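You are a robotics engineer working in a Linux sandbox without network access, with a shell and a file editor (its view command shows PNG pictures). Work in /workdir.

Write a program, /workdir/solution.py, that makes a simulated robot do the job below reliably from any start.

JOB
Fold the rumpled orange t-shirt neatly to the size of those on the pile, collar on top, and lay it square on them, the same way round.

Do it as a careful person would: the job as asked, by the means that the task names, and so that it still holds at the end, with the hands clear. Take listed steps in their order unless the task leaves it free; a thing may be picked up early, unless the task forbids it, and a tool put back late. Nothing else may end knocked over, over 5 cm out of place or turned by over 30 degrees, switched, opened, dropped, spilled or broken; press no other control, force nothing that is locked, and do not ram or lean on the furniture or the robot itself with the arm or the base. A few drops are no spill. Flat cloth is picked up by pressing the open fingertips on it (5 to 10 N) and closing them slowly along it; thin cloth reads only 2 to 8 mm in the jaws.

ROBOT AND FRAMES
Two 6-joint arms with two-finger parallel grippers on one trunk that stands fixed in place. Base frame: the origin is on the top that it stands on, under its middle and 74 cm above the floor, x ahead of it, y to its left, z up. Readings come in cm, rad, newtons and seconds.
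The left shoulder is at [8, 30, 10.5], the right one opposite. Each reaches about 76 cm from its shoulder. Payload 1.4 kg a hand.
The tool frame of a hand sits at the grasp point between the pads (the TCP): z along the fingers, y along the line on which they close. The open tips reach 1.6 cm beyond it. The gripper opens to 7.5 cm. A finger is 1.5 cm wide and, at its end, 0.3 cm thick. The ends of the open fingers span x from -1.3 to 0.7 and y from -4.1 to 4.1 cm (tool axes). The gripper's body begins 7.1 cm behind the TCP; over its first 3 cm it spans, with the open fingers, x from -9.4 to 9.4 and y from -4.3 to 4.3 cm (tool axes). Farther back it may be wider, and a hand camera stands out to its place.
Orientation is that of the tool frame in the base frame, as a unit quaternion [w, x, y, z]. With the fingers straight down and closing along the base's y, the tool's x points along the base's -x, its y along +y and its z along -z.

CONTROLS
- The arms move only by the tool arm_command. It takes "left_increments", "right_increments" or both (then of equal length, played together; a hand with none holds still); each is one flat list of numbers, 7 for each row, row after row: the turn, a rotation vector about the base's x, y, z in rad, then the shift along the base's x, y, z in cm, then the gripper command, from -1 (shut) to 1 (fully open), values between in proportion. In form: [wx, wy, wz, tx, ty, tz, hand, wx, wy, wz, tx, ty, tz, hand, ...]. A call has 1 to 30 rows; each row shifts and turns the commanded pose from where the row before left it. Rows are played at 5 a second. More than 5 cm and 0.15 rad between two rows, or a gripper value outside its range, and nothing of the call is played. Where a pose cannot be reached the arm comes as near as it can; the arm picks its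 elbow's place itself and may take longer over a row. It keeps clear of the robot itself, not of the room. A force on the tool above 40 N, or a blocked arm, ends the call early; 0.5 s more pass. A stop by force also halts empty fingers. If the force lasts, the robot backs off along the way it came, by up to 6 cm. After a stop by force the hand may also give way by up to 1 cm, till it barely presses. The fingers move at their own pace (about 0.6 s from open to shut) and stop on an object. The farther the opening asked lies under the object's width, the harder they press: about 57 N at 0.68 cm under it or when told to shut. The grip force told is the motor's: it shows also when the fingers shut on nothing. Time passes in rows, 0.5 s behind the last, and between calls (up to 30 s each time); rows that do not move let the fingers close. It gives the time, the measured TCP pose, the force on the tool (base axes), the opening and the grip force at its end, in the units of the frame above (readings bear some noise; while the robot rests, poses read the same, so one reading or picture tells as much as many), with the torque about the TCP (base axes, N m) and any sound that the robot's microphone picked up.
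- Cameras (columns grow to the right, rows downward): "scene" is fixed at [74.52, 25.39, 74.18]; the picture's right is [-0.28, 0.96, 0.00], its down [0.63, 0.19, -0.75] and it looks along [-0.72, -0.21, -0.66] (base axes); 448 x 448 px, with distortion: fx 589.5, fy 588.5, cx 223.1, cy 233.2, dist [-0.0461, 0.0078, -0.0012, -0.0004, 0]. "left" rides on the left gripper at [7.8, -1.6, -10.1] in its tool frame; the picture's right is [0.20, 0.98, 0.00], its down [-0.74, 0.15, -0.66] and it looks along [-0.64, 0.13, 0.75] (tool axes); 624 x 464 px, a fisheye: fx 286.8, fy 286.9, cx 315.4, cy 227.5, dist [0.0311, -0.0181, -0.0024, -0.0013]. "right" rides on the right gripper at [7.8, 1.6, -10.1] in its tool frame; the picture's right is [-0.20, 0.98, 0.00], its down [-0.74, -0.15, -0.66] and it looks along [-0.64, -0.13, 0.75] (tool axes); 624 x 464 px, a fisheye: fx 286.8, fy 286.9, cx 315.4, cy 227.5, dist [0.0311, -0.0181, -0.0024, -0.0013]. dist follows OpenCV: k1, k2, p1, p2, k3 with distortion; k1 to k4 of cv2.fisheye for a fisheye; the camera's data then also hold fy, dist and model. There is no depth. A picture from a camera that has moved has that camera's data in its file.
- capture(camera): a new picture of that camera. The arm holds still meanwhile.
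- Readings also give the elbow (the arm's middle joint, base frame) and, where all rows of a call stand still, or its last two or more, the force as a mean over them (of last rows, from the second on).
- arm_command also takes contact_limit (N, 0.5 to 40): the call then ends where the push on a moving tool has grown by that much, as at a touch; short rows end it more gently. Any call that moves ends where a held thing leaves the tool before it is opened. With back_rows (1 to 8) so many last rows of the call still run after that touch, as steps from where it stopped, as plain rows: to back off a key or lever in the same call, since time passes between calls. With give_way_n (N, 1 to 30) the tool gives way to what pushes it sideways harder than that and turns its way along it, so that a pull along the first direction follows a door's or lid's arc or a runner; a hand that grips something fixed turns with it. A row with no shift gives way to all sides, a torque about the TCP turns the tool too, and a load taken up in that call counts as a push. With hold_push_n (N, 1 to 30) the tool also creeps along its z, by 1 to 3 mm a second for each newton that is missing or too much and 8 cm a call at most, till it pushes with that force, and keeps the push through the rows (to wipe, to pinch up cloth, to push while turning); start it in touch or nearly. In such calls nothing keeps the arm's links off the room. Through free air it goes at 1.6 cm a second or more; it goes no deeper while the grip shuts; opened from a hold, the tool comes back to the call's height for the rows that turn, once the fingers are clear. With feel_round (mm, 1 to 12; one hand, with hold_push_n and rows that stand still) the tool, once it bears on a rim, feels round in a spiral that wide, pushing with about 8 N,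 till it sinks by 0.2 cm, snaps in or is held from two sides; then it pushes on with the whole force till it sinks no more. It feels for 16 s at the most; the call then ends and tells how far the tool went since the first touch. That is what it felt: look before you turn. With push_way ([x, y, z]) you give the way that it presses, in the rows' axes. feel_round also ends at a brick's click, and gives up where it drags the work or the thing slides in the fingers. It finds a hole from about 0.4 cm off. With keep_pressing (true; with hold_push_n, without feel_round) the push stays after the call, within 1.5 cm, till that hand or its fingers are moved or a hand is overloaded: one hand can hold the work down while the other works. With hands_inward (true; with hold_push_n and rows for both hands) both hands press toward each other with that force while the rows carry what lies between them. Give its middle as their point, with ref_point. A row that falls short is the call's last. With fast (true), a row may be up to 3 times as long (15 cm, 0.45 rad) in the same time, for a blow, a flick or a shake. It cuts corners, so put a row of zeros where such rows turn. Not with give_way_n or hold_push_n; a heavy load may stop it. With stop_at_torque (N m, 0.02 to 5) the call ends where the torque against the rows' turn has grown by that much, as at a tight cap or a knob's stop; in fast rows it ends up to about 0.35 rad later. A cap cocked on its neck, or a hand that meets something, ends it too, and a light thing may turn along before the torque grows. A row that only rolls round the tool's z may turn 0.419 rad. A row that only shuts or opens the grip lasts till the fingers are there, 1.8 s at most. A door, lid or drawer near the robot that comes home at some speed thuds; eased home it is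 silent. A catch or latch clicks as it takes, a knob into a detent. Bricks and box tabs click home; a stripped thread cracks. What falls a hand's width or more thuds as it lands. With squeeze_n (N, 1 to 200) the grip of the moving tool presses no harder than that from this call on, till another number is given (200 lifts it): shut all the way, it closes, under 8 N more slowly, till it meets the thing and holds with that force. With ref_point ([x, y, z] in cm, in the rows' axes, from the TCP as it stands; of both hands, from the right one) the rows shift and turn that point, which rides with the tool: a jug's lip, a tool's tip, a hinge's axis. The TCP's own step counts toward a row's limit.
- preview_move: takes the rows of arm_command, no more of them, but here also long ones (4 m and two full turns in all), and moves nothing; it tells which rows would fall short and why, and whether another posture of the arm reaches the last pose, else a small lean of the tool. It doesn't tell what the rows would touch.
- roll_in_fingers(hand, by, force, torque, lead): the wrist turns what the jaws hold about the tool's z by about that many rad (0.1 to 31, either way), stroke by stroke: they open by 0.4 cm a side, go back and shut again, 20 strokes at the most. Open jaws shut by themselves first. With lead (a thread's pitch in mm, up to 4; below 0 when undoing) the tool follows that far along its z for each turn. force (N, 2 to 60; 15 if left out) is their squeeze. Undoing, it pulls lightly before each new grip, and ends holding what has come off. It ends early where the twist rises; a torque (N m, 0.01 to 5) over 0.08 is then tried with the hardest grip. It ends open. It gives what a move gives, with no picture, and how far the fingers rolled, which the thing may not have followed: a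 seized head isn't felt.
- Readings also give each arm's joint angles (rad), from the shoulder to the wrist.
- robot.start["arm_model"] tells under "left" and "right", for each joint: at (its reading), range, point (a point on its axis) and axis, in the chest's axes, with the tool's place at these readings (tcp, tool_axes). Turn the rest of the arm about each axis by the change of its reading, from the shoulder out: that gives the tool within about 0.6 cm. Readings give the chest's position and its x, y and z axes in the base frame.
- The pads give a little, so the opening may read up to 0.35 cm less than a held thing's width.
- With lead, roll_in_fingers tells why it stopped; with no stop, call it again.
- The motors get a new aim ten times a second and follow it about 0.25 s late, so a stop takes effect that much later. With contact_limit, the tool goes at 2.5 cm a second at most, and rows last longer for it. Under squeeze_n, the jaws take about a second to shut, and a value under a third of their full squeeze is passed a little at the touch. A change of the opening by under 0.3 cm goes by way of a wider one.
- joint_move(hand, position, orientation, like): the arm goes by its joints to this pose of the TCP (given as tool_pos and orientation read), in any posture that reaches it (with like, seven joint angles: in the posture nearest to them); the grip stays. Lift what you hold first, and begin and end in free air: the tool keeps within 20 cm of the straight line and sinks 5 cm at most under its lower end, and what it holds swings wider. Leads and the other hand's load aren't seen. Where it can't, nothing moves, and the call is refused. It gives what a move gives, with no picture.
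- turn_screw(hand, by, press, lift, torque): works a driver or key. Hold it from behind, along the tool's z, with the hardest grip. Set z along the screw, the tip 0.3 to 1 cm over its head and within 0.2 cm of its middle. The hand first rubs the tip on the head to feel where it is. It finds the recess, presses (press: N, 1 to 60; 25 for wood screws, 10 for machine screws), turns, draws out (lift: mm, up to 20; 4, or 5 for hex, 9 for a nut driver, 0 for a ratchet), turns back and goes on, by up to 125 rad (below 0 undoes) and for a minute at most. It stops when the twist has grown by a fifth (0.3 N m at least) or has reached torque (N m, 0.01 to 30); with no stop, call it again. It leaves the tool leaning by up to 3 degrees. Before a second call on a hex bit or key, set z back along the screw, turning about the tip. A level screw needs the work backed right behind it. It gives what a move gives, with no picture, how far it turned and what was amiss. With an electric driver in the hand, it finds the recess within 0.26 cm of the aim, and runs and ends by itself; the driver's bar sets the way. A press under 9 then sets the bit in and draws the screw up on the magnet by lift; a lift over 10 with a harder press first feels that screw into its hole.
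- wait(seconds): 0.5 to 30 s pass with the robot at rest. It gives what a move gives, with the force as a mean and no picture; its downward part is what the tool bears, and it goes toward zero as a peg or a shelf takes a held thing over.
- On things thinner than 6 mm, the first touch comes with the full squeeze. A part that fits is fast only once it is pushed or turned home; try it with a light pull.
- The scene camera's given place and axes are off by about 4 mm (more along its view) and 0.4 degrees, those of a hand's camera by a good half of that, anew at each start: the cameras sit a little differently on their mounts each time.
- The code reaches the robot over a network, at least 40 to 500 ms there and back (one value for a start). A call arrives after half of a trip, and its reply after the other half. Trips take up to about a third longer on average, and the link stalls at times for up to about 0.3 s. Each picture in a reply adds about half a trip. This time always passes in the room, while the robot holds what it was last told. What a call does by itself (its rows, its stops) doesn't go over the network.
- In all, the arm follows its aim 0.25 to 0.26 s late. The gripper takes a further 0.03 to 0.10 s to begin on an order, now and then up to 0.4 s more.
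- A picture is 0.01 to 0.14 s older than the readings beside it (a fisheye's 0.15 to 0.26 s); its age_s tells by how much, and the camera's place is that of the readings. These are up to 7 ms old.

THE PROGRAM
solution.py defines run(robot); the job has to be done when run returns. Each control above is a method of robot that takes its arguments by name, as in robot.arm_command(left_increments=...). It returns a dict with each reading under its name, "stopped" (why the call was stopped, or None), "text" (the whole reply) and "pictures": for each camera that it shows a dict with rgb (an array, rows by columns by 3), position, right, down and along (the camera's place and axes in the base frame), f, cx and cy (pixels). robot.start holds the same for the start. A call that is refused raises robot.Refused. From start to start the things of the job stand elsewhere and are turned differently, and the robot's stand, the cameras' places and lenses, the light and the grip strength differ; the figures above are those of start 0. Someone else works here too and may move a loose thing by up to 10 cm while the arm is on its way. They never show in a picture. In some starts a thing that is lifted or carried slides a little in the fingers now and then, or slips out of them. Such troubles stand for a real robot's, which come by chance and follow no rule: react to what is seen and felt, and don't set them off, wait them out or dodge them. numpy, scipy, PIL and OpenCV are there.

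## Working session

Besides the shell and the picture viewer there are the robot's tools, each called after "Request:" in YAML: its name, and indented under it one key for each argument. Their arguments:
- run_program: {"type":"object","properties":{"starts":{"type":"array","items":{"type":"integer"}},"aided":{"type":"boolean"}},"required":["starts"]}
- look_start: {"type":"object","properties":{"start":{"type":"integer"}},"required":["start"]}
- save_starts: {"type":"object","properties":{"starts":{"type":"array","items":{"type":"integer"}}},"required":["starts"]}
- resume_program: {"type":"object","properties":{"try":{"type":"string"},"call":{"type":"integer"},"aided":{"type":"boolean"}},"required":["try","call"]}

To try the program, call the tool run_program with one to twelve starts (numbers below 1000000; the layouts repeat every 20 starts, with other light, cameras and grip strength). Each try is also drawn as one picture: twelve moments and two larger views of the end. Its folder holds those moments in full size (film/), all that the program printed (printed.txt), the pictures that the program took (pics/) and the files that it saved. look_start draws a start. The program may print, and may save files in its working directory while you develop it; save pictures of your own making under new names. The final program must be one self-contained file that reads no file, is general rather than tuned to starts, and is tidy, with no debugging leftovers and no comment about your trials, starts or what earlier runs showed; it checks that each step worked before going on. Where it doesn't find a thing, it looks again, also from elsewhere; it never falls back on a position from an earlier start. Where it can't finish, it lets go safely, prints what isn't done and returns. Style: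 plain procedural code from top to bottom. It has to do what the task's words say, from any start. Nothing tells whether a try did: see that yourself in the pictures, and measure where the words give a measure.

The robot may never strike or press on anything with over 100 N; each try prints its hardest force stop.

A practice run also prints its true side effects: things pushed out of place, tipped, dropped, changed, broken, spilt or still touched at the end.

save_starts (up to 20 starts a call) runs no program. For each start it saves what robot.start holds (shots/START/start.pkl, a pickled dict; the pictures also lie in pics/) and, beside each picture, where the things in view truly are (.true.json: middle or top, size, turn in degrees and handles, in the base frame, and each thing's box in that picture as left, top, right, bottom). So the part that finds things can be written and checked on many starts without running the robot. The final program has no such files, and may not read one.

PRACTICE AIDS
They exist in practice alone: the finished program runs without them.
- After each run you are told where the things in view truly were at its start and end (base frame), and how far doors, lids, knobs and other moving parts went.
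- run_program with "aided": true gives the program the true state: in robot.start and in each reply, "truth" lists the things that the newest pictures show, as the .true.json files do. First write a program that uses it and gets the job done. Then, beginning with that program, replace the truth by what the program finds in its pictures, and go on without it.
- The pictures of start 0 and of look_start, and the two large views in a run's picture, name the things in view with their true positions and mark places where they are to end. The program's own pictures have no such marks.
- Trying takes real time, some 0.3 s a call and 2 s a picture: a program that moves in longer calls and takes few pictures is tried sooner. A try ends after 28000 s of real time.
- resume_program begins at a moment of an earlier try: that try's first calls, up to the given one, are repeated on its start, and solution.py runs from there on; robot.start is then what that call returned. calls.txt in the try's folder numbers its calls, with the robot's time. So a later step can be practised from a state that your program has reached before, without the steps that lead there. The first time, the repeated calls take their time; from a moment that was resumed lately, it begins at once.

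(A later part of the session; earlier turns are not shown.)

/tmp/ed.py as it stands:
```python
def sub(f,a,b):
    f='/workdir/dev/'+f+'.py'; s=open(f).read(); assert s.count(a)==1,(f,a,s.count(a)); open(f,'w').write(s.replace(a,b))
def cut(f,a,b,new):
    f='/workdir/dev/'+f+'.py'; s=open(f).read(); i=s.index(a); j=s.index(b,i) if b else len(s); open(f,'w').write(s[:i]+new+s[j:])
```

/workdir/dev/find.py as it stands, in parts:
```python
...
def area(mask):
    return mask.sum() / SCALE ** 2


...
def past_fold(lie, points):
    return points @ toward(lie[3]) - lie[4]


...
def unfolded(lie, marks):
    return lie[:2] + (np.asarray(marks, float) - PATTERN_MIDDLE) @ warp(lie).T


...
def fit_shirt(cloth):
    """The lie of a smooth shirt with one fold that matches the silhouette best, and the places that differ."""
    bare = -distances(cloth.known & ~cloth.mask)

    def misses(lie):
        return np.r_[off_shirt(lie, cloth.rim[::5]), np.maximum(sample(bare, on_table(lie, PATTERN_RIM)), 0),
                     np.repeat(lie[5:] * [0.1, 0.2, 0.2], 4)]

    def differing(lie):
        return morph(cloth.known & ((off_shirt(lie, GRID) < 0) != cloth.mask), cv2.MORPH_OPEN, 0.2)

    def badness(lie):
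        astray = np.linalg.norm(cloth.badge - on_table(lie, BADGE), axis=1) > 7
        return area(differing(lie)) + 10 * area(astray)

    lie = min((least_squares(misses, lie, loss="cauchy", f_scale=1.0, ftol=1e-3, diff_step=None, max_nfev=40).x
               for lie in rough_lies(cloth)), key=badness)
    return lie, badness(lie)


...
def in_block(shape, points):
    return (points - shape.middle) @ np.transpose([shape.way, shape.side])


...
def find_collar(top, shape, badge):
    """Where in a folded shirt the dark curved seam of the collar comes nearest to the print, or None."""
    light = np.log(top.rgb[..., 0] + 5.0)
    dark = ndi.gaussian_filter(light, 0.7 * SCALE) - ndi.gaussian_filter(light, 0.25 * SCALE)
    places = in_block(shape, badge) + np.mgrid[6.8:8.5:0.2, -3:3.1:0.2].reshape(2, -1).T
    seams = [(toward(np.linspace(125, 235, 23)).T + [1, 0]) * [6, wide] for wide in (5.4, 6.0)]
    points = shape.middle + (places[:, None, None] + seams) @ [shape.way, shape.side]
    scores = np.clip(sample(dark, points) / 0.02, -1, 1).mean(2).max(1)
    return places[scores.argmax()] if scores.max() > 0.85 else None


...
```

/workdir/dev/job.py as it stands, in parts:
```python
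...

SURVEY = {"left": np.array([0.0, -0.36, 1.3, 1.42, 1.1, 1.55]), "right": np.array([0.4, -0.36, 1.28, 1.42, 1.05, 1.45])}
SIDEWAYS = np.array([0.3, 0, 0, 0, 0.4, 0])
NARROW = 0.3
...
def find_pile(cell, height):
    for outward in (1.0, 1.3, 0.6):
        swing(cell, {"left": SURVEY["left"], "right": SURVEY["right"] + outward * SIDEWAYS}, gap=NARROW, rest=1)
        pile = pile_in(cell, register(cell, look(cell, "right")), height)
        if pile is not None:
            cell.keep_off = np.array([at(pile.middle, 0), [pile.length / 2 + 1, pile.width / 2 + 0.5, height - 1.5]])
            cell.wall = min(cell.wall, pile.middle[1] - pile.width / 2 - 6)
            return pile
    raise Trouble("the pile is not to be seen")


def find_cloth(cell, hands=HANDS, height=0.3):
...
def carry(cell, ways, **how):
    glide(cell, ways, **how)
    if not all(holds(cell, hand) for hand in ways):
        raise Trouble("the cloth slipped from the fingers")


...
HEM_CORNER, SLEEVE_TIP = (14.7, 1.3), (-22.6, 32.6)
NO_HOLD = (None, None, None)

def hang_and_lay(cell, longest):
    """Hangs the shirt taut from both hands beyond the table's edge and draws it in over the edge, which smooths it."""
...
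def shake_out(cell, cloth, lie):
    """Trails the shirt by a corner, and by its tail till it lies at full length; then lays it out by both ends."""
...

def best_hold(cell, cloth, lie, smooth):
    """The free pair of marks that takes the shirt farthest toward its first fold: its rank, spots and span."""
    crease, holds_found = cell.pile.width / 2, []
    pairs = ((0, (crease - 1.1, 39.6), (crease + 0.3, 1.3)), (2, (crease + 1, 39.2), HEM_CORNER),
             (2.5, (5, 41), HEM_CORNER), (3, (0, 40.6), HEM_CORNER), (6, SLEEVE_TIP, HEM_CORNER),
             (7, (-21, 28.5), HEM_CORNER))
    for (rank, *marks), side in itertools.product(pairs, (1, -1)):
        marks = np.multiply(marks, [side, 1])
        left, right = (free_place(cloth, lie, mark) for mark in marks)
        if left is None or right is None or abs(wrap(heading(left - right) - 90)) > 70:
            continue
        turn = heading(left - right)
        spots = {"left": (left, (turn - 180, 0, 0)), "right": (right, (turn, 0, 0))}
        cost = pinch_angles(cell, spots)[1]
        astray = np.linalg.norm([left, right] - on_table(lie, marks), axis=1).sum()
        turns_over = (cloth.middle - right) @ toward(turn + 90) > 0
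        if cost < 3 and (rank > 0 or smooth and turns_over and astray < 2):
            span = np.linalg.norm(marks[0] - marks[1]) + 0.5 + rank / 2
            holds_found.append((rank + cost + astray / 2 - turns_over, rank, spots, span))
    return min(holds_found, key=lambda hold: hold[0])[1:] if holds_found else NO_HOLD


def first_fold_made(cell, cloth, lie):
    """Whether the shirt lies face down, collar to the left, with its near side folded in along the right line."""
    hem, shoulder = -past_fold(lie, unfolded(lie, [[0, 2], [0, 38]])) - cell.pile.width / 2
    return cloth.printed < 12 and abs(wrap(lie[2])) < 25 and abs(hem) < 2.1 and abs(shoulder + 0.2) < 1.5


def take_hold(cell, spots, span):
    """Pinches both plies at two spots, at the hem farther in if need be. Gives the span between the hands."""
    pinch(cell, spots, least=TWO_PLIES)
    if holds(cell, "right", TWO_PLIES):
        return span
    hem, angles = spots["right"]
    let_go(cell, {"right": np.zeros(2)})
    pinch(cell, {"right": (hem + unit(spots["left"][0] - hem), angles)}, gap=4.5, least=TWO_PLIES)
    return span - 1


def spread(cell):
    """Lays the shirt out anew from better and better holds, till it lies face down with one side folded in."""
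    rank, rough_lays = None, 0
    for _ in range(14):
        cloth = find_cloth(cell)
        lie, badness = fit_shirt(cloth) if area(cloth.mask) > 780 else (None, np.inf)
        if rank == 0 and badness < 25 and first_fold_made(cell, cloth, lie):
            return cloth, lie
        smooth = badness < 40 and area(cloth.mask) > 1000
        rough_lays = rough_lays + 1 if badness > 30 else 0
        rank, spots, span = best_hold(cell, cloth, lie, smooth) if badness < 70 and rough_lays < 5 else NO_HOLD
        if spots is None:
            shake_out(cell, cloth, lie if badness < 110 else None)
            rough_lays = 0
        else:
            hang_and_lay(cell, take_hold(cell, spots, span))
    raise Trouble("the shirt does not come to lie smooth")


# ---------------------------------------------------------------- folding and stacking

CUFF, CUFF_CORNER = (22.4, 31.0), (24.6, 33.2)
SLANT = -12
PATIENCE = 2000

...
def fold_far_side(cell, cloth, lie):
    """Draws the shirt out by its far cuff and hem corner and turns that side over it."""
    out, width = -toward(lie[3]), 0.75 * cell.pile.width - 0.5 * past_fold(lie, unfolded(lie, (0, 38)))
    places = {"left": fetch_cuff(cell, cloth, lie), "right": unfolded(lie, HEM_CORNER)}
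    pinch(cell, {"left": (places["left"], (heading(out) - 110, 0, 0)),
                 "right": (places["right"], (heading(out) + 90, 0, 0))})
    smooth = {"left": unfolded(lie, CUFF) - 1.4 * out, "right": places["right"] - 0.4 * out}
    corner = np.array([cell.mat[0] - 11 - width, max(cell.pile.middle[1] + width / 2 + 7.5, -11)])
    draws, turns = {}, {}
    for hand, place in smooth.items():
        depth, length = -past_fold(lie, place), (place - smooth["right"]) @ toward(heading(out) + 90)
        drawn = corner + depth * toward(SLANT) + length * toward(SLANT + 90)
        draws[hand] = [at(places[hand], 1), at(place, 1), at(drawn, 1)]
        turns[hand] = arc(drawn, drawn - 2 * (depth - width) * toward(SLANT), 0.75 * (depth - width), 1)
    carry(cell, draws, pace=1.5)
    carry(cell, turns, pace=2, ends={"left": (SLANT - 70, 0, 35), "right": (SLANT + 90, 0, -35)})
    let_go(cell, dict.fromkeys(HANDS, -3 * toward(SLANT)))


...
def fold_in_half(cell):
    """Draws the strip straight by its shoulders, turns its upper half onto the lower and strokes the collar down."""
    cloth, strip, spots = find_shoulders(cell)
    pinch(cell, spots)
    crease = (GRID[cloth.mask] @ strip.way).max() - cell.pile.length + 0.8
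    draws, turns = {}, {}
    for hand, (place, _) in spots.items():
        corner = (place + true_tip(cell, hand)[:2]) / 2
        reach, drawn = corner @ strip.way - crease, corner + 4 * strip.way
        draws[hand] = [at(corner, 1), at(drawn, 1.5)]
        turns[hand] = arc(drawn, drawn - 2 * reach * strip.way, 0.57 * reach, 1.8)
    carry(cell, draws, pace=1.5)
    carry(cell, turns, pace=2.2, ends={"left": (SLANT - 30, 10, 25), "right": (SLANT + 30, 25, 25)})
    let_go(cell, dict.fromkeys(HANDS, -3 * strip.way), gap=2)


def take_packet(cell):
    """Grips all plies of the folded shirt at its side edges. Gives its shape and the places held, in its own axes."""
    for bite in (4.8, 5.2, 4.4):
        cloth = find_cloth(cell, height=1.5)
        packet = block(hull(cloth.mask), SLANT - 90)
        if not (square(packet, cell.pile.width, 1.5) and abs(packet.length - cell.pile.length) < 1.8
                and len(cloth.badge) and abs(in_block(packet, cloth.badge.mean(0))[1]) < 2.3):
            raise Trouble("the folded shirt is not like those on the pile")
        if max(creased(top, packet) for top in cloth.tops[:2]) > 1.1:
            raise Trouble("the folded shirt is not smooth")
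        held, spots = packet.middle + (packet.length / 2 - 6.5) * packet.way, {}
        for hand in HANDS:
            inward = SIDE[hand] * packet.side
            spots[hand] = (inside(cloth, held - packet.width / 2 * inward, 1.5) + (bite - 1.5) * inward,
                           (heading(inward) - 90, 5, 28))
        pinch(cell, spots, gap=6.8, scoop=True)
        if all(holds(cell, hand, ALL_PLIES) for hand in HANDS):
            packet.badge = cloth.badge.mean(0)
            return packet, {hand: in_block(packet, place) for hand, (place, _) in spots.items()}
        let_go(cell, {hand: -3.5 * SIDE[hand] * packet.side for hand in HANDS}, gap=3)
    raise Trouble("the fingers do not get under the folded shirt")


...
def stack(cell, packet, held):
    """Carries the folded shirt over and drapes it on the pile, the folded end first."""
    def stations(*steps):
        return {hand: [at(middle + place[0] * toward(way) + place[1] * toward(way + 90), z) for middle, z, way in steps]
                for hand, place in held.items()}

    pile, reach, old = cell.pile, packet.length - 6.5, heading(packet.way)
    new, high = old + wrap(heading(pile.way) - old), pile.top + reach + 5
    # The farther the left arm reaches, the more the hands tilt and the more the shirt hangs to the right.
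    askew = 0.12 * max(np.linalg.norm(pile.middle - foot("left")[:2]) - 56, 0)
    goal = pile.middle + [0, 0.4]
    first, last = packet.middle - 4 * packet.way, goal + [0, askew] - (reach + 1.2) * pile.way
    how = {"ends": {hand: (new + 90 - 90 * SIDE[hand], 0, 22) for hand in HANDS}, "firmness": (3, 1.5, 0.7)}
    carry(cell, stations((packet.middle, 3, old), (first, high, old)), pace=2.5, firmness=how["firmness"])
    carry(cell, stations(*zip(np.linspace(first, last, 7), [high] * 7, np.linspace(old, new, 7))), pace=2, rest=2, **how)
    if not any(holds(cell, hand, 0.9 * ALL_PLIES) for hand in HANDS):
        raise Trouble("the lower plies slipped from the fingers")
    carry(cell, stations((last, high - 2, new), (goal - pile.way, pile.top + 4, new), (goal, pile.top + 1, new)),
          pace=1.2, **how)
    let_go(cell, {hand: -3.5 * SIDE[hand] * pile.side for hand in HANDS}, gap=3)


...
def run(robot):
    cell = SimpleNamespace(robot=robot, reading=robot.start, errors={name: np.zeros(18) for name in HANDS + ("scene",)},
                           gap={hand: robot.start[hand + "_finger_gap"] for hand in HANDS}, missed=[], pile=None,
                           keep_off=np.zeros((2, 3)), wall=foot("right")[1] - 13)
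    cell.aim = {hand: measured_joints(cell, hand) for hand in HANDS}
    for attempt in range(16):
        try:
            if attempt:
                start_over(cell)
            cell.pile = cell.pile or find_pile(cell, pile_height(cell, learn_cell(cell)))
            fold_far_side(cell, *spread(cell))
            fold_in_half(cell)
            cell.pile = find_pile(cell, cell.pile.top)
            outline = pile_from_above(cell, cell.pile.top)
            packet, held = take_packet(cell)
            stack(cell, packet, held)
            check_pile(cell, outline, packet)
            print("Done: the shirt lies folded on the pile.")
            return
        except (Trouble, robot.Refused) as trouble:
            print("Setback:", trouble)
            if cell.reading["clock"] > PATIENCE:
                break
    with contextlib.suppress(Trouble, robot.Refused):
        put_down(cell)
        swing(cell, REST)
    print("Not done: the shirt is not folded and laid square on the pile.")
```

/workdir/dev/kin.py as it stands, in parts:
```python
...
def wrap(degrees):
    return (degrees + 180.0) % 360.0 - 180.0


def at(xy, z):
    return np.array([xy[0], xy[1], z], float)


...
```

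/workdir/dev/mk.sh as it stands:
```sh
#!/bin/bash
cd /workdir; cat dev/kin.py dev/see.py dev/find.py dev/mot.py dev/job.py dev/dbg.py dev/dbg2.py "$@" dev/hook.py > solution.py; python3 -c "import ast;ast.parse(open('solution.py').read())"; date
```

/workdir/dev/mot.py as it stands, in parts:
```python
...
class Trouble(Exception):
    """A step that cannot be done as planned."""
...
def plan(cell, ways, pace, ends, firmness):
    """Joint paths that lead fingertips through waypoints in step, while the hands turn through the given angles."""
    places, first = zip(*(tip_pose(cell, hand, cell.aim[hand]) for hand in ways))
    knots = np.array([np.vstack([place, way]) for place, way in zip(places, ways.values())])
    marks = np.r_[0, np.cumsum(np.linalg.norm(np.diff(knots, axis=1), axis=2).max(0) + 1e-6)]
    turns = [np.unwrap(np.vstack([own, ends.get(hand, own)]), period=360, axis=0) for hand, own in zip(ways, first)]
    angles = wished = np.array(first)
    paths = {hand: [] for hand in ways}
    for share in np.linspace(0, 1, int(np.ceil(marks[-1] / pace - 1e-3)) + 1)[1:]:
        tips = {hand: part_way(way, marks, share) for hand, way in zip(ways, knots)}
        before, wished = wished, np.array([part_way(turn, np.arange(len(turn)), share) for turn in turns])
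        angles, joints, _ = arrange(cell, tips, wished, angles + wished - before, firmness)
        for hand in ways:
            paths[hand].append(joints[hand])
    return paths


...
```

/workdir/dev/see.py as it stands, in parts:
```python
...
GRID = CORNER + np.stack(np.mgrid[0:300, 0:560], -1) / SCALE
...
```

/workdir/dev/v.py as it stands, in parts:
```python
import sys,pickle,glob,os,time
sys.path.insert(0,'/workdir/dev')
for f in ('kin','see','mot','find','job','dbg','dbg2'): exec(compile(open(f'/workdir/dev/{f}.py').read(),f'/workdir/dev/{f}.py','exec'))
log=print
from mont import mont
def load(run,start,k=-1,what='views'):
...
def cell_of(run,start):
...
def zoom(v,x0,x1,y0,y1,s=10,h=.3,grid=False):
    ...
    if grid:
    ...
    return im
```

```bash
cd /workdir; cp dev/job.py dev/job39.py; cat /tmp/ed.py; cat dev/kin.py dev/see.py
```

```text
def sub(f,a,b):
    f='/workdir/dev/'+f+'.py'; s=open(f).read(); assert s.count(a)==1,(f,a,s.count(a)); open(f,'w').write(s.replace(a,b))
def cut(f,a,b,new):
    f='/workdir/dev/'+f+'.py'; s=open(f).read(); i=s.index(a); j=s.index(b,i) if b else len(s); open(f,'w').write(s[:i]+new+s[j:])
import contextlib
import itertools
from types import SimpleNamespace

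import cv2
import numpy as np
from scipy import ndimage as ndi
from scipy.optimize import least_squares
from scipy.spatial.transform import Rotation as Rot

HANDS = ("left", "right")
SIDE = {"left": 1, "right": -1}
UP = np.array([0.0, 0.0, 1.0])
DOWN = np.diag([-1.0, 1.0, -1.0])
UPPER, FORE, WRIST, FORE_BEND = 26.4, 25.225, 7.4, 1.811
TCP_FROM_WRIST = np.array([4.4, 0.0, 16.63])
LOW = np.array([-2.58, -1.536, 0.6, -1.536, 0.035, -2.059])
HIGH = np.array([3.02, 2.059, 3.054, 1.536, 3.107, 2.059])


def unit(v):
    v = np.asarray(v, float)
    return v / max(np.linalg.norm(v), 1e-9)


def spin(axis, degrees):
    c, s = np.cos(np.radians(degrees)), np.sin(np.radians(degrees))
    return np.array({"x": [[1, 0, 0], [0, c, -s], [0, s, c]], "y": [[c, 0, s], [0, 1, 0], [-s, 0, c]],
                     "z": [[c, -s, 0], [s, c, 0], [0, 0, 1]]}[axis])


def heading(v):
    return float(np.degrees(np.arctan2(v[1], v[0])))


def toward(degrees):
    return np.array([np.cos(np.radians(degrees)), np.sin(np.radians(degrees))])


def wrap(degrees):
    return (degrees + 180.0) % 360.0 - 180.0


def at(xy, z):
    return np.array([xy[0], xy[1], z], float)


def foot(hand):
    return np.array([6.0, 30.0 * SIDE[hand], 10.5])


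def joints_for(hand, pos, rot):
    """Joint angles that put the tool at a pose; out of reach, the elbow's angle lies beyond its stop."""
    wrist = np.asarray(pos, float) - rot @ TCP_FROM_WRIST - foot(hand)
    yaw = np.arctan2(wrist[1], wrist[0])
    out = np.array([np.cos(yaw), np.sin(yaw), 0.0])
    across = np.array([-out[1], out[0], 0.0])
    along = rot[:, 2]
    pitch = np.arctan2(along[2], along @ out)
    r = wrist @ out - 2.0 - WRIST * np.cos(pitch)
    z = wrist[2] - WRIST * np.sin(pitch)
    cos_bend = (r * r + z * z - UPPER ** 2 - FORE ** 2) / (2 * UPPER * FORE)
    bend = np.arccos(np.clip(cos_bend, -1, 0.99)) - 5 * max(cos_bend - 0.99, 0)
    upper = np.arctan2(z, r) + np.arctan2(FORE * np.sin(bend), UPPER + FORE * np.cos(bend))
    q1 = np.pi / 2 - upper
    q2 = FORE_BEND - q1 - (upper - bend)
    q3 = np.pi / 2 - q1 - q2 - pitch
    q4 = np.pi / 2 + SIDE[hand] * np.arcsin(np.clip(along @ across, -1, 1))
    level = np.sin(pitch) * out - np.cos(pitch) * UP
    q5 = SIDE[hand] * np.arctan2(rot[:, 1] @ level, rot[:, 0] @ level)
    return np.array([-SIDE[hand] * yaw, q1, q2, q3, q4, q5])


def chain(hand, q):
    """Shoulder, elbow, two wrist points and TCP for these joint angles, and the tool's axes."""
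    s = SIDE[hand]
    out = np.array([np.cos(q[0]), -s * np.sin(q[0]), 0.0])
    pitches = (np.pi / 2 - q[1], FORE_BEND - q[1] - q[2], np.pi / 2 - q[1] - q[2] - q[3])
    points = [foot(hand) + 2.0 * out]
    for length, pitch in zip((UPPER, FORE, WRIST), pitches):
        points.append(points[-1] + length * (np.cos(pitch) * out + np.sin(pitch) * UP))
    yaw, pitch, sway, roll = np.degrees([-s * q[0], -pitches[2] - np.pi / 2, s * (q[4] - np.pi / 2), s * q[5]])
    rot = spin("z", yaw) @ spin("y", pitch) @ spin("x", sway) @ spin("z", roll) @ DOWN
    return np.array(points + [points[-1] + rot @ TCP_FROM_WRIST]), rot


def matrix(quat):
    return Rot.from_quat([quat[1], quat[2], quat[3], quat[0]]).as_matrix()


# ---------------------------------------------------------------- cameras

SCALE = 5.0
CORNER = np.array([-10.0, -56.0])
GRID = CORNER + np.stack(np.mgrid[0:300, 0:560], -1) / SCALE
JOINT_DOUBT = np.array([0.006, 0.008, 0.008, 0.05, 0.05, 0.05])
MOUNT_DOUBT = np.array([0.004, 0.004, 0.004, 0.2, 0.2, 0.2])
FOOT_DOUBT = np.array([0.006, 0.02, 0.005, 1.0, 0.7, 0.4])
JOINT_PLAY = 0.003


def pixel(xy):
    """Row and column of table points in the top view."""
    return (np.asarray(xy, float)[..., :2] - CORNER) * SCALE


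def sample(image, xy, order=1):
    return ndi.map_coordinates(np.asarray(image, np.float32), np.moveaxis(pixel(np.atleast_2d(xy)), -1, 0),
                               order=order, mode="nearest")


def disc(radius):
    return cv2.getStructuringElement(cv2.MORPH_ELLIPSE, (2 * int(round(radius * SCALE)) + 1,) * 2)


def morph(mask, how, radius):
    return cv2.morphologyEx(mask.astype(np.uint8), how, disc(radius)) > 0


def rays(picture, pixels):
    """Viewing directions of pixels, in the camera's own axes."""
    lens = np.array([[picture["f"], 0, picture["cx"]], [0, picture["fy"], picture["cy"]], [0, 0, 1.0]])
    undistort = cv2.fisheye.undistortPoints if picture["model"] == "fisheye" else cv2.undistortPoints
    flat = undistort(np.array(pixels, float).reshape(-1, 1, 2), lens, np.array(picture["dist"], float))[:, 0]
    ways = np.c_[flat, np.ones(len(flat))]
    return ways / np.linalg.norm(ways, axis=1, keepdims=True)


def project(view, points):
    """Columns and rows at which a view shows points; far outside where it cannot show them."""
    picture, k = view.picture, view.picture["dist"]
    x, y, z = np.moveaxis((points - view.origin) @ view.axes, -1, 0)
    if picture["model"] == "fisheye":
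        r = np.hypot(x, y) + 1e-9
        angle = np.arctan2(r, z)
        gain = angle * np.polyval([k[3], k[2], k[1], k[0], 1], angle * angle) / r
        a, b, seen = x * gain, y * gain, angle < 1.05
    else:
        x, y = x / np.maximum(z, 1), y / np.maximum(z, 1)
        r2 = x * x + y * y
        gain = np.polyval([k[4], k[1], k[0], 1], r2)
        a = x * gain + 2 * k[2] * x * y + k[3] * (r2 + 2 * x * x)
        b = y * gain + k[2] * (r2 + 2 * y * y) + 2 * k[3] * x * y
        seen = r2 < 1
    return (np.where(seen, picture["f"] * a + picture["cx"], -99).astype(np.float32),
            np.where(seen, picture["fy"] * b + picture["cy"], -99).astype(np.float32))


def tones(rgb):
    """Red against green and blue against green, which hardly change with the light, and the brightness."""
    r, g, b = np.moveaxis(cv2.GaussianBlur(np.asarray(rgb, np.float32), (0, 0), 0.8) + 2, -1, 0)
    return np.log(r / g), np.log(b / g), r, g


def colours(rgb, mat_tone):
    """Masks of the mat, the wood, the orange cloth and its print, judged against the mat's colour."""
    red, blue, r, g = tones(rgb)
    red, blue = red - mat_tone[0], blue - mat_tone[1]
    return SimpleNamespace(mat=(red < 0.2) & (red > -0.25) & (abs(blue) < 0.16) & (g > 18),
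                           wood=(red > 0.45) & (red < 0.75) & (blue < 0) & (r > 60),
                           warm=(red > 0.58) & (blue < -0.12) & (r > 28),
                           orange=(red - blue > 1.03) & (red > 0.66) & (r > 28),
                           blue=(blue > 0.42) & (red < 0.35) & (g > 25), pale=(blue > -0.02) & (r > 120),
                           glow=red - blue)


def mat_lines(picture, kinds):
    """Straight borders between mat and wood: the outward normal of each one's viewing plane, and its end rays."""
    red = tones(picture["rgb"])[2]
    mat = cv2.morphologyEx(kinds.mat.astype(np.uint8), cv2.MORPH_OPEN, np.ones((3, 3)))
    steps = np.arange(-3, 4.1, 0.5)
    edge, beyond = np.zeros((0, 2)), np.zeros((0, 2))
    for contour in cv2.findContours(mat, cv2.RETR_EXTERNAL, cv2.CHAIN_APPROX_NONE)[0]:
        if len(contour) < 100:
            continue
        border = contour[:, 0].astype(float)
        run = np.roll(border, -4, 0) - np.roll(border, 4, 0)
        out = np.c_[-run[:, 1], run[:, 0]] / (np.linalg.norm(run, axis=1, keepdims=True) + 1e-9)
        across = np.moveaxis(border[:, None] + out[:, None] * steps[:, None], -1, 0)[::-1]
        profile = ndi.map_coordinates(red, across, order=1)
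        dark, rise = profile[:, :1], profile[:, -3:].max(1, keepdims=True) - profile[:, :1]
        offset = steps[-1] + 0.25 - 0.5 * np.clip((profile - dark) / (rise + 1e-6), 0, 1).sum(1, keepdims=True)
        good = (ndi.map_coordinates(kinds.wood, across[:, :, -1], order=0) > 0) & (rise[:, 0] > 25)
        good &= np.hypot(border[:, 0] - picture["cx"], border[:, 1] - picture["cy"]) < 1.04 * picture["f"]
        edge = np.vstack([edge, (border + out * offset)[good][::2]])
        beyond = np.vstack([beyond, (border + out * 5)[good][::2]])
    if len(edge) < 25:
        return []
    edge, beyond, lines = rays(picture, edge), rays(picture, beyond), []
    chance = np.random.default_rng(0)
    while len(edge) >= 25 and len(lines) < 4:
        normals = np.cross(*edge[chance.integers(len(edge), size=(2, 300))])
        normals = normals[np.linalg.norm(normals, axis=1) > 0.03]
        near = abs(normals @ edge.T) < np.linalg.norm(normals, axis=1, keepdims=True) * 0.6 / picture["f"]
        if not len(near) or near.sum(1).max() < 25:
            break
        on = near[near.sum(1).argmax()]
        _, run, normal = np.linalg.svd(edge[on], full_matrices=False)[2]
        ends = edge[on][[(edge[on] @ run).argmin(), (edge[on] @ run).argmax()]]
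        lines.append((normal * np.sign((beyond[on] @ normal).sum()), ends - np.outer(ends @ normal, normal)))
        rest = abs(edge @ normal) > 2.5 / picture["f"]
        edge, beyond = edge[rest], beyond[rest]
    return lines


def make_view(name, picture, reading):
    """A picture with its camera's pose as the robot reads it, and the mat's borders in it."""
    red, blue, _, g = tones(picture["rgb"])
    green = (red < -0.15) & (blue < -0.03) & (g > 30)
    mat_tone = (np.median(red[green]), np.median(blue[green])) if green.sum() > 1500 else (-0.33, -0.23)
    view = SimpleNamespace(name=name, picture=picture, mat_tone=mat_tone, lines=[],
                           origin=np.array(picture["position"], float),
                           axes=np.array([picture["right"], picture["down"], picture["along"]], float).T)
    pos, rot = np.zeros(3), np.eye(3)
    if name in HANDS:
        pos, rot = np.array(reading[name + "_tool_pos"]), matrix(reading[name + "_orientation"])
        view.joints = joints_for(name, pos, rot)
    view.mount = (rot.T @ (view.origin - pos), rot.T @ view.axes)
    for normal, ends in mat_lines(picture, colours(picture["rgb"], mat_tone)):
        facing = heading(view.axes @ normal)
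        if abs(wrap(4 * facing)) < 80:
            view.lines.append((int(round(facing / 90)) % 4, ends))
    return view


def true_pose(hand, joints, errors):
    """Where a tool truly is at these joint readings. The errors: six of joints, six of camera, six of the foot."""
    points, rot = chain(hand, joints + errors[:6])
    lean = cv2.Rodrigues(errors[12:15].copy())[0]
    return foot(hand) + errors[15:] + lean @ (points[-1] - foot(hand)), lean @ rot


def camera_pose(view, errors, play):
    """Where a view's camera truly was, given the lasting errors and the joints' play in this view."""
    pos, rot = true_pose(view.name, view.joints + play, errors) if view.name in HANDS else (np.zeros(3), np.eye(3))
    return pos + rot @ (view.mount[0] + errors[9:12]), rot @ view.mount[1] @ cv2.Rodrigues(errors[6:9].copy())[0]


def line_misses(view, errors, play, mat):
    """By how much, in units of their precision, a view's borders miss the mat's four sides."""
    origin, axes = camera_pose(view, errors, play)
    misses = [np.zeros(0)]
    for side, ends in view.lines:
        out = toward(mat[4] + 90 * side)
        misses.append(ends @ axes.T @ unit(at(out * origin[2], mat[side] - out @ origin[:2])) / 0.0012)
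    return np.concatenate(misses)


def slopes(function, x):
    value = function(x)
    return value, np.array([(function(x + 1e-5 * step) - value) / 1e-5 for step in np.eye(len(x))]).T


def distrust(misses, limit):
    """A variance for each miss that grows fast for borders which miss by more than the limit."""
    return np.repeat(1 + (misses.reshape(-1, 2) ** 2).mean(1) ** 2 / limit ** 4 * (1 + limit ** 2), 2)


def calibrate(cell, views):
    """Finds the errors of arms and cameras, and the mat's sides, that fit all views together."""
    names = HANDS + ("scene",)
    arm = np.r_[JOINT_DOUBT, MOUNT_DOUBT, FOOT_DOUBT]
    doubt = np.r_[arm, arm, 1.7 * arm, [99.0] * 4, 0.5]
    x = np.r_[np.zeros(54), [25.0] * 4, 0.0]
    for limit in (None, None, None, None, 150, 100, 70, 50, 30, 20, 15):
        weight, pull = np.diag(doubt ** -2.0), -x / doubt ** 2
        for view in (view for view in views if view.lines):
            own = np.r_[18 * names.index(view.name) + np.arange(18), 54:59]
            misses, slope = slopes(lambda v: line_misses(view, v[:18], np.zeros(6), v[18:]), x[own])
            noise = np.diag(distrust(misses, limit) if limit else 400 + misses ** 2 / 4)
            trust = np.linalg.inv(noise + JOINT_PLAY ** 2 * slope[:, :6] @ slope[:, :6].T)
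            weight[np.ix_(own, own)] += slope.T @ trust @ slope
            pull[own] -= slope.T @ trust @ misses
        x = x + np.linalg.solve(weight, pull)
    cell.errors, cell.mat = dict(zip(names, x[:54].reshape(3, 18))), x[54:]


def register(cell, view):
    """Corrects a view's pose by the calibration and by the mat's borders that it shows."""
    errors, play = cell.errors[view.name], np.zeros(6)
    for limit in (40, 20, 8, 4) if view.name in HANDS and view.lines else ():
        misses, slope = slopes(lambda v: line_misses(view, errors, v, cell.mat), play)
        trusted = slope.T / distrust(misses, limit)
        play = play - np.linalg.solve(trusted @ slope + np.eye(6) / JOINT_PLAY ** 2,
                                      trusted @ misses + play / JOINT_PLAY ** 2)
    view.origin, view.axes = camera_pose(view, errors, play)
    return view


def from_above(view, height):
    """The view as it would look from straight above if all it shows lay at this height."""
    points = np.dstack([GRID, np.full(GRID.shape[:2], height)])
    rgb = cv2.remap(np.ascontiguousarray(view.picture["rgb"]), *project(view, points), cv2.INTER_LINEAR)
    top = colours(rgb, view.mat_tone)
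    top.rgb = rgb
    top.seen = morph(rgb.any(2), cv2.MORPH_ERODE, 0.4)
    top.sharp = view.picture["f"] * (view.origin[2] - height) / ((points - view.origin) ** 2).sum(2)
    return top
```

```bash
cd /workdir; diff dev/job.py dev/job39.py && cat > /tmp/e40.py <<'E'
exec(open('/tmp/ed.py').read())
sub('mot','int(np.ceil(marks[-1] / pace - 1e-3)) + 1)[1:]','max(int(np.ceil(marks[-1] / pace - 1e-3)), 1) + 1)[1:]')
sub('find','scores.max() > 0.85','scores.max() > 0.95')
sub('find',', diff_step=None','')
sub('job','for top in cloth.tops[:2]) > 1.1','for top in cloth.tops[:2]) > 2')
sub('job','places["right"] - 0.4 * out','places["right"] - 0.7 * out')
sub('job','PATIENCE = 2000','PATIENCE = 2400')
sub('job','''    draws, turns = {}, {}
    for hand, (place, _) in spots.items():
''','''    along, across = in_block(strip, GRID[cloth.mask]).T
    aside = (across[along < -12].mean() - across[abs(along - 14) < 3].mean() + 0.2) * strip.side
    draws, turns = {}, {}
    for hand, (place, _) in spots.items():
''')
sub('job','drawn - 2 * reach * strip.way, 0.57','drawn - 2 * reach * strip.way + aside, 0.57')
sub('job','''def best_hold(cell, cloth, lie, smooth):''','''def best_hold(cell, cloth, lie, smooth, wider):''')
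sub('job','''    pairs = ((0, (crease - 1.1, 39.6), (crease + 0.3, 1.3)), (2, (crease + 1, 39.2), HEM_CORNER),
             (2.5, (5, 41), HEM_CORNER), (3, (0, 40.6), HEM_CORNER), (6, SLEEVE_TIP, HEM_CORNER),
             (7, (-21, 28.5), HEM_CORNER))
''','''    pairs = ((0, (crease - 1.1 + wider, 39.6 - 0.38 * wider), (crease + 0.3, 1.3)),
             (2, (crease + 1, 39.2), HEM_CORNER), (2.5, (5, 41), HEM_CORNER), (3, (0, 40.6), HEM_CORNER),
             (6, SLEEVE_TIP, HEM_CORNER), (7, (-21, 28.5), HEM_CORNER))
''')
cut('job','def first_fold_made','def take_hold','')
cut('job','def spread','# ------','''def spread(cell):
    """Lays the shirt out anew from better and better holds, till it lies face down with its near side folded in."""
    rank, rough_lays, wider = np.inf, 0, 0.0
    for _ in range(14):
        cloth = find_cloth(cell)
        lie, badness = fit_shirt(cloth) if area(cloth.mask) > 780 else (None, np.inf)
        if rank == 0 and badness < 25 and abs(wrap(lie[2])) < 25:
            hem, shoulder = -past_fold(lie, unfolded(lie, [[0, 2], [0, 38]])) - cell.pile.width / 2
            if cloth.printed < 12 and abs(hem) < 2.1 and abs(shoulder + 0.2) < 1.5:
                return cloth, lie
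            wider = np.clip(wider - 0.6 * shoulder, -1, 1.3)
        rough_lays += rank <= 3 and badness > 25
        smooth = badness < 40 and area(cloth.mask) > 1000
        rank, spots, span = best_hold(cell, cloth, lie, smooth, wider) if badness < 70 and rough_lays < 3 else NO_HOLD
        if spots is None:
            shake_out(cell, cloth, lie if badness < 110 else None)
            rough_lays = 0
        else:
            hang_and_lay(cell, take_hold(cell, spots, span))
    raise Trouble("the shirt does not come to lie smooth")


''')
sub('job','NO_HOLD = (None, None, None)','NO_HOLD = (np.inf, None, None)')
sub('job','except (Trouble, robot.Refused) as trouble:','except (Trouble, robot.Refused, ValueError, IndexError) as trouble:')
sub('kin','import contextlib\n','''"""Folds the rumpled t-shirt to the size of those on the pile and lays it on them.

The arms and cameras are first calibrated on the borders of the mat. The shirt is shaken out and drawn in over the
table's edge till it lies smooth, face down, with one side folded in. Then the other side and the upper half are
turned over, and the packet is draped on the pile. Each stage is checked; after a setback the work starts over.
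"""
import contextlib
''')
sub('kin','''Rotation as Rot

''','''Rotation as Rot

# ---------------------------------------------------------------- the arms' geometry

''')
E
python3 /tmp/e40.py; cat dev/kin.py dev/see.py dev/find.py dev/mot.py dev/job.py > solution.py; awk 'length>120{print FILENAME": "FNR}' solution.py; python3 -m pyflakes solution.py 2>&1 | head; wc -l solution.py; cat dev/fake.py | head -70
```

```text
solution.py: 783
solution.py: 806
solution.py: 1157
python3.13: No module named pyflakes
1217 solution.py
"""Kinematic stand-in for dry runs: catches crashes and unreachable poses before a real try."""
import sys,os,pickle,json,copy
src=open('/workdir/solution.py').read(); os.makedirs('/tmp/dry',exist_ok=True); os.chdir('/tmp/dry'); os.system('rm -f /tmp/dry/*')
exec(compile(src,'/workdir/solution.py','exec'))
class Fake:
    class Refused(Exception): pass
    def __init__(s,i):
        s.start=pickle.load(open(f'/workdir/shots/{i}/start.pkl','rb')); s.truth=json.load(open(f'/workdir/shots/{i}/pics/000_scene.true.json'))['things']
        s.sh=[x for x in s.truth if x['name'].startswith('folded')][0]['centre'][1]+27.5
        s.P={h:[np.array(s.start[h+'_tool_pos']),matrix(s.start[h+'_orientation']),1] for h in HANDS}; s.t=0; s.m={}; s.rays={}
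        for n,p in s.start['pictures'].items():
            pos,R=s.P[n][:2] if n in HANDS else (np.zeros(3),np.eye(3))
            s.m[n]=(R.T@(p['position']-pos),R.T@np.array([p['right'],p['down'],p['along']]).T)
            H,W=p['rgb'].shape[:2]; s.rays[n]=rays(p,np.stack(np.mgrid[0:H,0:W][::-1],-1)).reshape(H,W,3)
        s.tex=np.zeros(GRID.shape[:2]+(3,),'u1'); s.tex[:]=(170,128,88); X,Y=GRID[...,0],GRID[...,1]-s.sh
        s.tex[(X>-5)&(X<43)&(Y>-16)&(Y<42)]=(70,100,80); s.tex[(X>44)|(Y<-43)]=(140,130,120)
        s.tex[(abs(X-28.5)<11.5)&(abs(Y+27.5)<9.5)]=(190,103,48); s.tex[np.hypot(X-33,Y+27.5)<2.5]=(70,100,190); s.bare=s.tex.copy(); s.X,s.Y=X,Y+s.sh
        c=s.truth[0]['centre']; s.tex[np.hypot(X-c[0],Y+s.sh-c[1])<10]=(190,103,48)
        s.start['pictures']={n:s.capture(n)['pictures'][n] for n in s.m}; s.start['truth']=s.truth
    def capture(s,camera):
        pos,R=s.P[camera][:2] if camera in HANDS else (np.zeros(3),np.eye(3)); o=pos+R@s.m[camera][0]; A=R@s.m[camera][1]
        d=s.rays[camera]@A.T; P=o+d*(o[2]/np.maximum(-d[...,2],1e-3))[...,None]; px=pixel(P).astype('f4')
        p=dict(s.start['pictures'][camera]); p.update(position=o,right=A[:,0],down=A[:,1],along=A[:,2],rgb=cv2.remap(s.tex,px[...,1],px[...,0],cv2.INTER_LINEAR,borderValue=(140,130,120)))
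        return dict(pictures={camera:p},truth=s.truth,text='',stopped=None)
    def arm_command(s,**kw):
        for h in HANDS:
            rows=np.reshape(kw.get(h+'_increments',[]),(-1,7)); assert len(rows)<=30
            for r in rows:
                k=3 if kw.get("fast") else 1; assert np.linalg.norm(r[:3])<=.15*k and np.linalg.norm(r[3:6])<=5*k and abs(r[6])<=1
                s.P[h]=[s.P[h][0]+r[3:6],Rot.from_rotvec(r[:3]).as_matrix()@s.P[h][1],r[6]]
                q=joints_for(h,*s.P[h][:2])
                if (q<LOW-[0,0,.25,0,0,0]).any() or (q>HIGH).any(): print('LIMIT',DBG.n,h,joints_for(h,*s.P[h][:2]))
            if len(rows): n=len(rows)
        s.t+=n*.2+.8; r=dict(stopped=None,text='',clock=round(s.t,1),pictures={})
        for h in HANDS:
            r.update({h+'_tool_pos':s.P[h][0].copy(),h+'_orientation':np.roll(Rot.from_matrix(s.P[h][1]).as_quat(),1),h+'_ft_force':[0,0,0],h+'_ft_torque':[0,0,0],h+'_finger_gap':round(max(.7,(s.P[h][2]+1)*3.75),2),h+'_grip_force':10})
        return r

def paint(cell,m,badge=None):
    f=cell.robot.robot; f.tex=f.bare.copy(); f.tex[m]=(190,103,48)
    if badge is not None: f.tex[np.linalg.norm(GRID-badge,axis=2)<2.8]=(70,100,190)
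ST=SimpleNamespace(k=0)
SEQ=[((-22,30),(23,32.6),1),((22.6,32.6),(-14.7,1.3),0),((-10,39.2),(-14.7,1.3),1),((-10,39.2),(-10,1.3),0)]
SEQ[1]=((-22.6,32.6),(14.7,1.3),0)
@_hook('hang_and_lay')
def _(old,cell,*a):
    old(cell,*a); l,r,up=SEQ[min(ST.k,3)]; ST.k+=1; L,R=(aimed_tip(cell,h)[:2]-[.5,0] for h in HANDS); l,r=np.array(l),np.array(r)
    t=heading(L-R)-heading(l-r); w=heading(L-R)+90
    lie=np.r_[(L+R)/2-spin('z',t)[:2,:2]@((l+r)/2-PATTERN_MIDDLE),t,w,R@toward(w),0,0,0]
    paint(cell,off_shirt(lie,GRID)<0,on_table(lie,BADGE) if up else None)
@_hook('shake_out')
def _(old,cell,*a):
    ST.k=0; f=cell.robot.robot; paint(cell,np.hypot((f.X-32)/6,(f.Y-cell.mat[1]+29)/22)<1); old(cell,*a)
def box(f,l,mid):
    d=GRID-mid; return (abs(d@toward(SLANT))<9.5)&(abs(d@toward(SLANT+90))<l/2)
@_hook('fold_far_side')
def _(old,cell,*a):
    old(cell,*a); f=cell.robot.robot; ST.o=np.array([13.5,-11])+9.5*toward(SLANT); paint(cell,box(f,41,ST.o+19.2*toward(SLANT+90))|(np.linalg.norm(GRID-ST.o-36*toward(SLANT+90),axis=2)<6))
@_hook('fold_in_half')
def _(old,cell,*a):
    old(cell,*a); f=cell.robot.robot; paint(cell,box(f,22,ST.o+12*toward(SLANT+90)),ST.o+16*toward(SLANT+90))
if __name__=='__main__':
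    for i in sys.argv[1:]: DBG.n=0; f=Fake(int(i)); run(f); print(i,'ok',round(f.t),'s',DBG.n,'calls')
```

```bash
cd /workdir; cat > /tmp/e41.py <<'E'
exec(open('/tmp/ed.py').read())
sub('job','''1.1, 1.55]), "right": np.array([0.4''','''1.1, 1.55]),
          "right": np.array([0.4''')
sub('job','''            cell.keep_off = np.array([at(pile.middle, 0), [pile.length / 2 + 1, pile.width / 2 + 0.5, height - 1.5]])
''','''            extent = [pile.length / 2 + 1, pile.width / 2 + 0.5, height - 1.5]
            cell.keep_off = np.array([at(pile.middle, 0), extent])
''')
sub('job','''    carry(cell, stations(*zip(np.linspace(first, last, 7), [high] * 7, np.linspace(old, new, 7))), pace=2, rest=2, **how)
''','''    crossing = stations(*zip(np.linspace(first, last, 7), [high] * 7, np.linspace(old, new, 7)))
    carry(cell, crossing, pace=2, rest=2, **how)
''')
E
python3 /tmp/e41.py; dev/mk.sh; timeout 500 python3 dev/fake.py 0 2>&1 | cut -c1-200 | head -12; grep -E "^(==|hold|TROUBLE|Traceback|[A-Za-z]*Error)" /tmp/dry/log.txt | cut -c1-90 | head -30; cat dev/replay.py | head -40
```

```text
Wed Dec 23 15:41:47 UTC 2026
Setback: the collar does not show in the middle on top
Setback: the collar does not show in the middle on top
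Setback: the collar does not show in the middle on top
Setback: the collar does not show in the middle on top
FAILED
0 ok 1150 s 522 calls
== spread 21
== shake_out 25
== trail 25
== hang_and_lay 36
hold (6, {'left': (array([18.2, 35.8]), (-58.86102756302115, 0, 0)), 'right': (array([41.4
== hang_and_lay 51
hold (2, {'left': (array([39.2, 12.2]), (-140.23386164721643, 0, 0)), 'right': (array([ 10
== hang_and_lay 65
hold (0, {'left': (array([32.8, 25.6]), (-87.90109406679643, 0, 0)), 'right': (array([ 34.
== hang_and_lay 77
== fold_far_side 87
== tug 87
== fold_in_half 103
== take_packet 118
== stack 124
== check_pile 129
TROUBLE Setback: the collar does not show in the middle on top
== put_down 133
== spread 137
== shake_out 141
== trail 141
== hang_and_lay 152
hold (6, {'left': (array([18.2, 35.8]), (-58.86102756302115, 0, 0)), 'right': (array([41.4
== hang_and_lay 167
hold (2, {'left': (array([39.2, 12.2]), (-140.23386164721643, 0, 0)), 'right': (array([ 10
== hang_and_lay 181
hold (0, {'left': (array([32.8, 25.6]), (-87.90109406679643, 0, 0)), 'right': (array([ 34.
== hang_and_lay 193
== fold_far_side 203
== tug 203
exec(open('/workdir/dev/v.py').read())
log=lambda *a:None
import re
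def play(cell,paths,gaps=None,rest=0):
    n=max(map(len,paths.values())); R=[rooms(cell,{h:p[min(i,len(p)-1)] for h,p in paths.items()}) for i in range(n)]
    x=np.array([r[:400] for r in R]); i=np.unravel_index(x.argmin(),x.shape)
    for h,p in paths.items(): cell.aim[h]=p[-1]
    a=[tip_pose(cell,h,cell.aim[h])[1].round().astype(int).tolist() for h in paths]
    if x.min()<0.9: O.append(f'{len(O)}:{x.min():.1f}{divmod(int(i[1]),20)}@{i[0]}/{n}')
    else: O.append('')
    if len(O)-1 in SHOW: O[-1]+=str(a).replace(' ','')
def holds(*a): return True
def tug(*a): raise Trouble('TUG')
stage=sys.argv[1]; SHOW=eval(sys.argv[2])
for r in map(int,sys.argv[3:]):
  for d in sorted(glob.glob('/workdir/runs/%03d_start*'%r)):
    s=int(d.split('start')[1]); L=open(d+'/log.txt').read().split('\n')
    for i,l in enumerate(L):
        if l.startswith('== '+stage):
            c=[x for x in L[i:] if ' cap scene' in x]
            if not c: continue
            n=int(c[0].split()[1]); views=pickle.load(open(d+'/%03d_views.pkl'%n,'rb')); cell=cell_of(r,s); cell.missed=[]; cell.aim=dict(SURVEY); cell.gap=dict.fromkeys(HANDS,0)
            cell.pile=pile=pile_in(cell,load(r,s,0,'pile'),3.3); cell.keep_off=np.array([at(pile.middle, 0), [pile.length / 2 + 1, pile.width / 2 + 0.5, 1.8]]); cell.wall=min(-43,pile.middle[1]-pile.width/2-6)
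            find_cloth=lambda cell,hands=0,height=.3:silhouette(cell,views,height); O=[]; t=time.time()
            try:
                if stage=='take_packet': stack(cell,*take_packet(cell))
                elif stage=='fold_far_side':
                    c0=silhouette(cell,pickle.load(open(d+'/%03d_views.pkl'%int(l.split()[2]),'rb'))); tug=lambda *a:None; fold_far_side(cell,c0,fit_shirt(c0)[0])
                else: fold_in_half(cell)
            except Trouble as e: O.append(str(e))
            print(r,s,n,*[o for o in O if o],round(time.time()-t,1))
```

```bash
cd /workdir; cat dev/kin.py dev/see.py dev/find.py dev/mot.py dev/job.py > solution.py; awk 'length>120{print FILENAME": "FNR}' solution.py; python3 -c "import solution"; grep -nE "open\(|truth|DBG|log\(['\"]|pickle" solution.py; cp solution.py dev/clean40.py
```

```text
solution.py: 785
solution.py: 808
```

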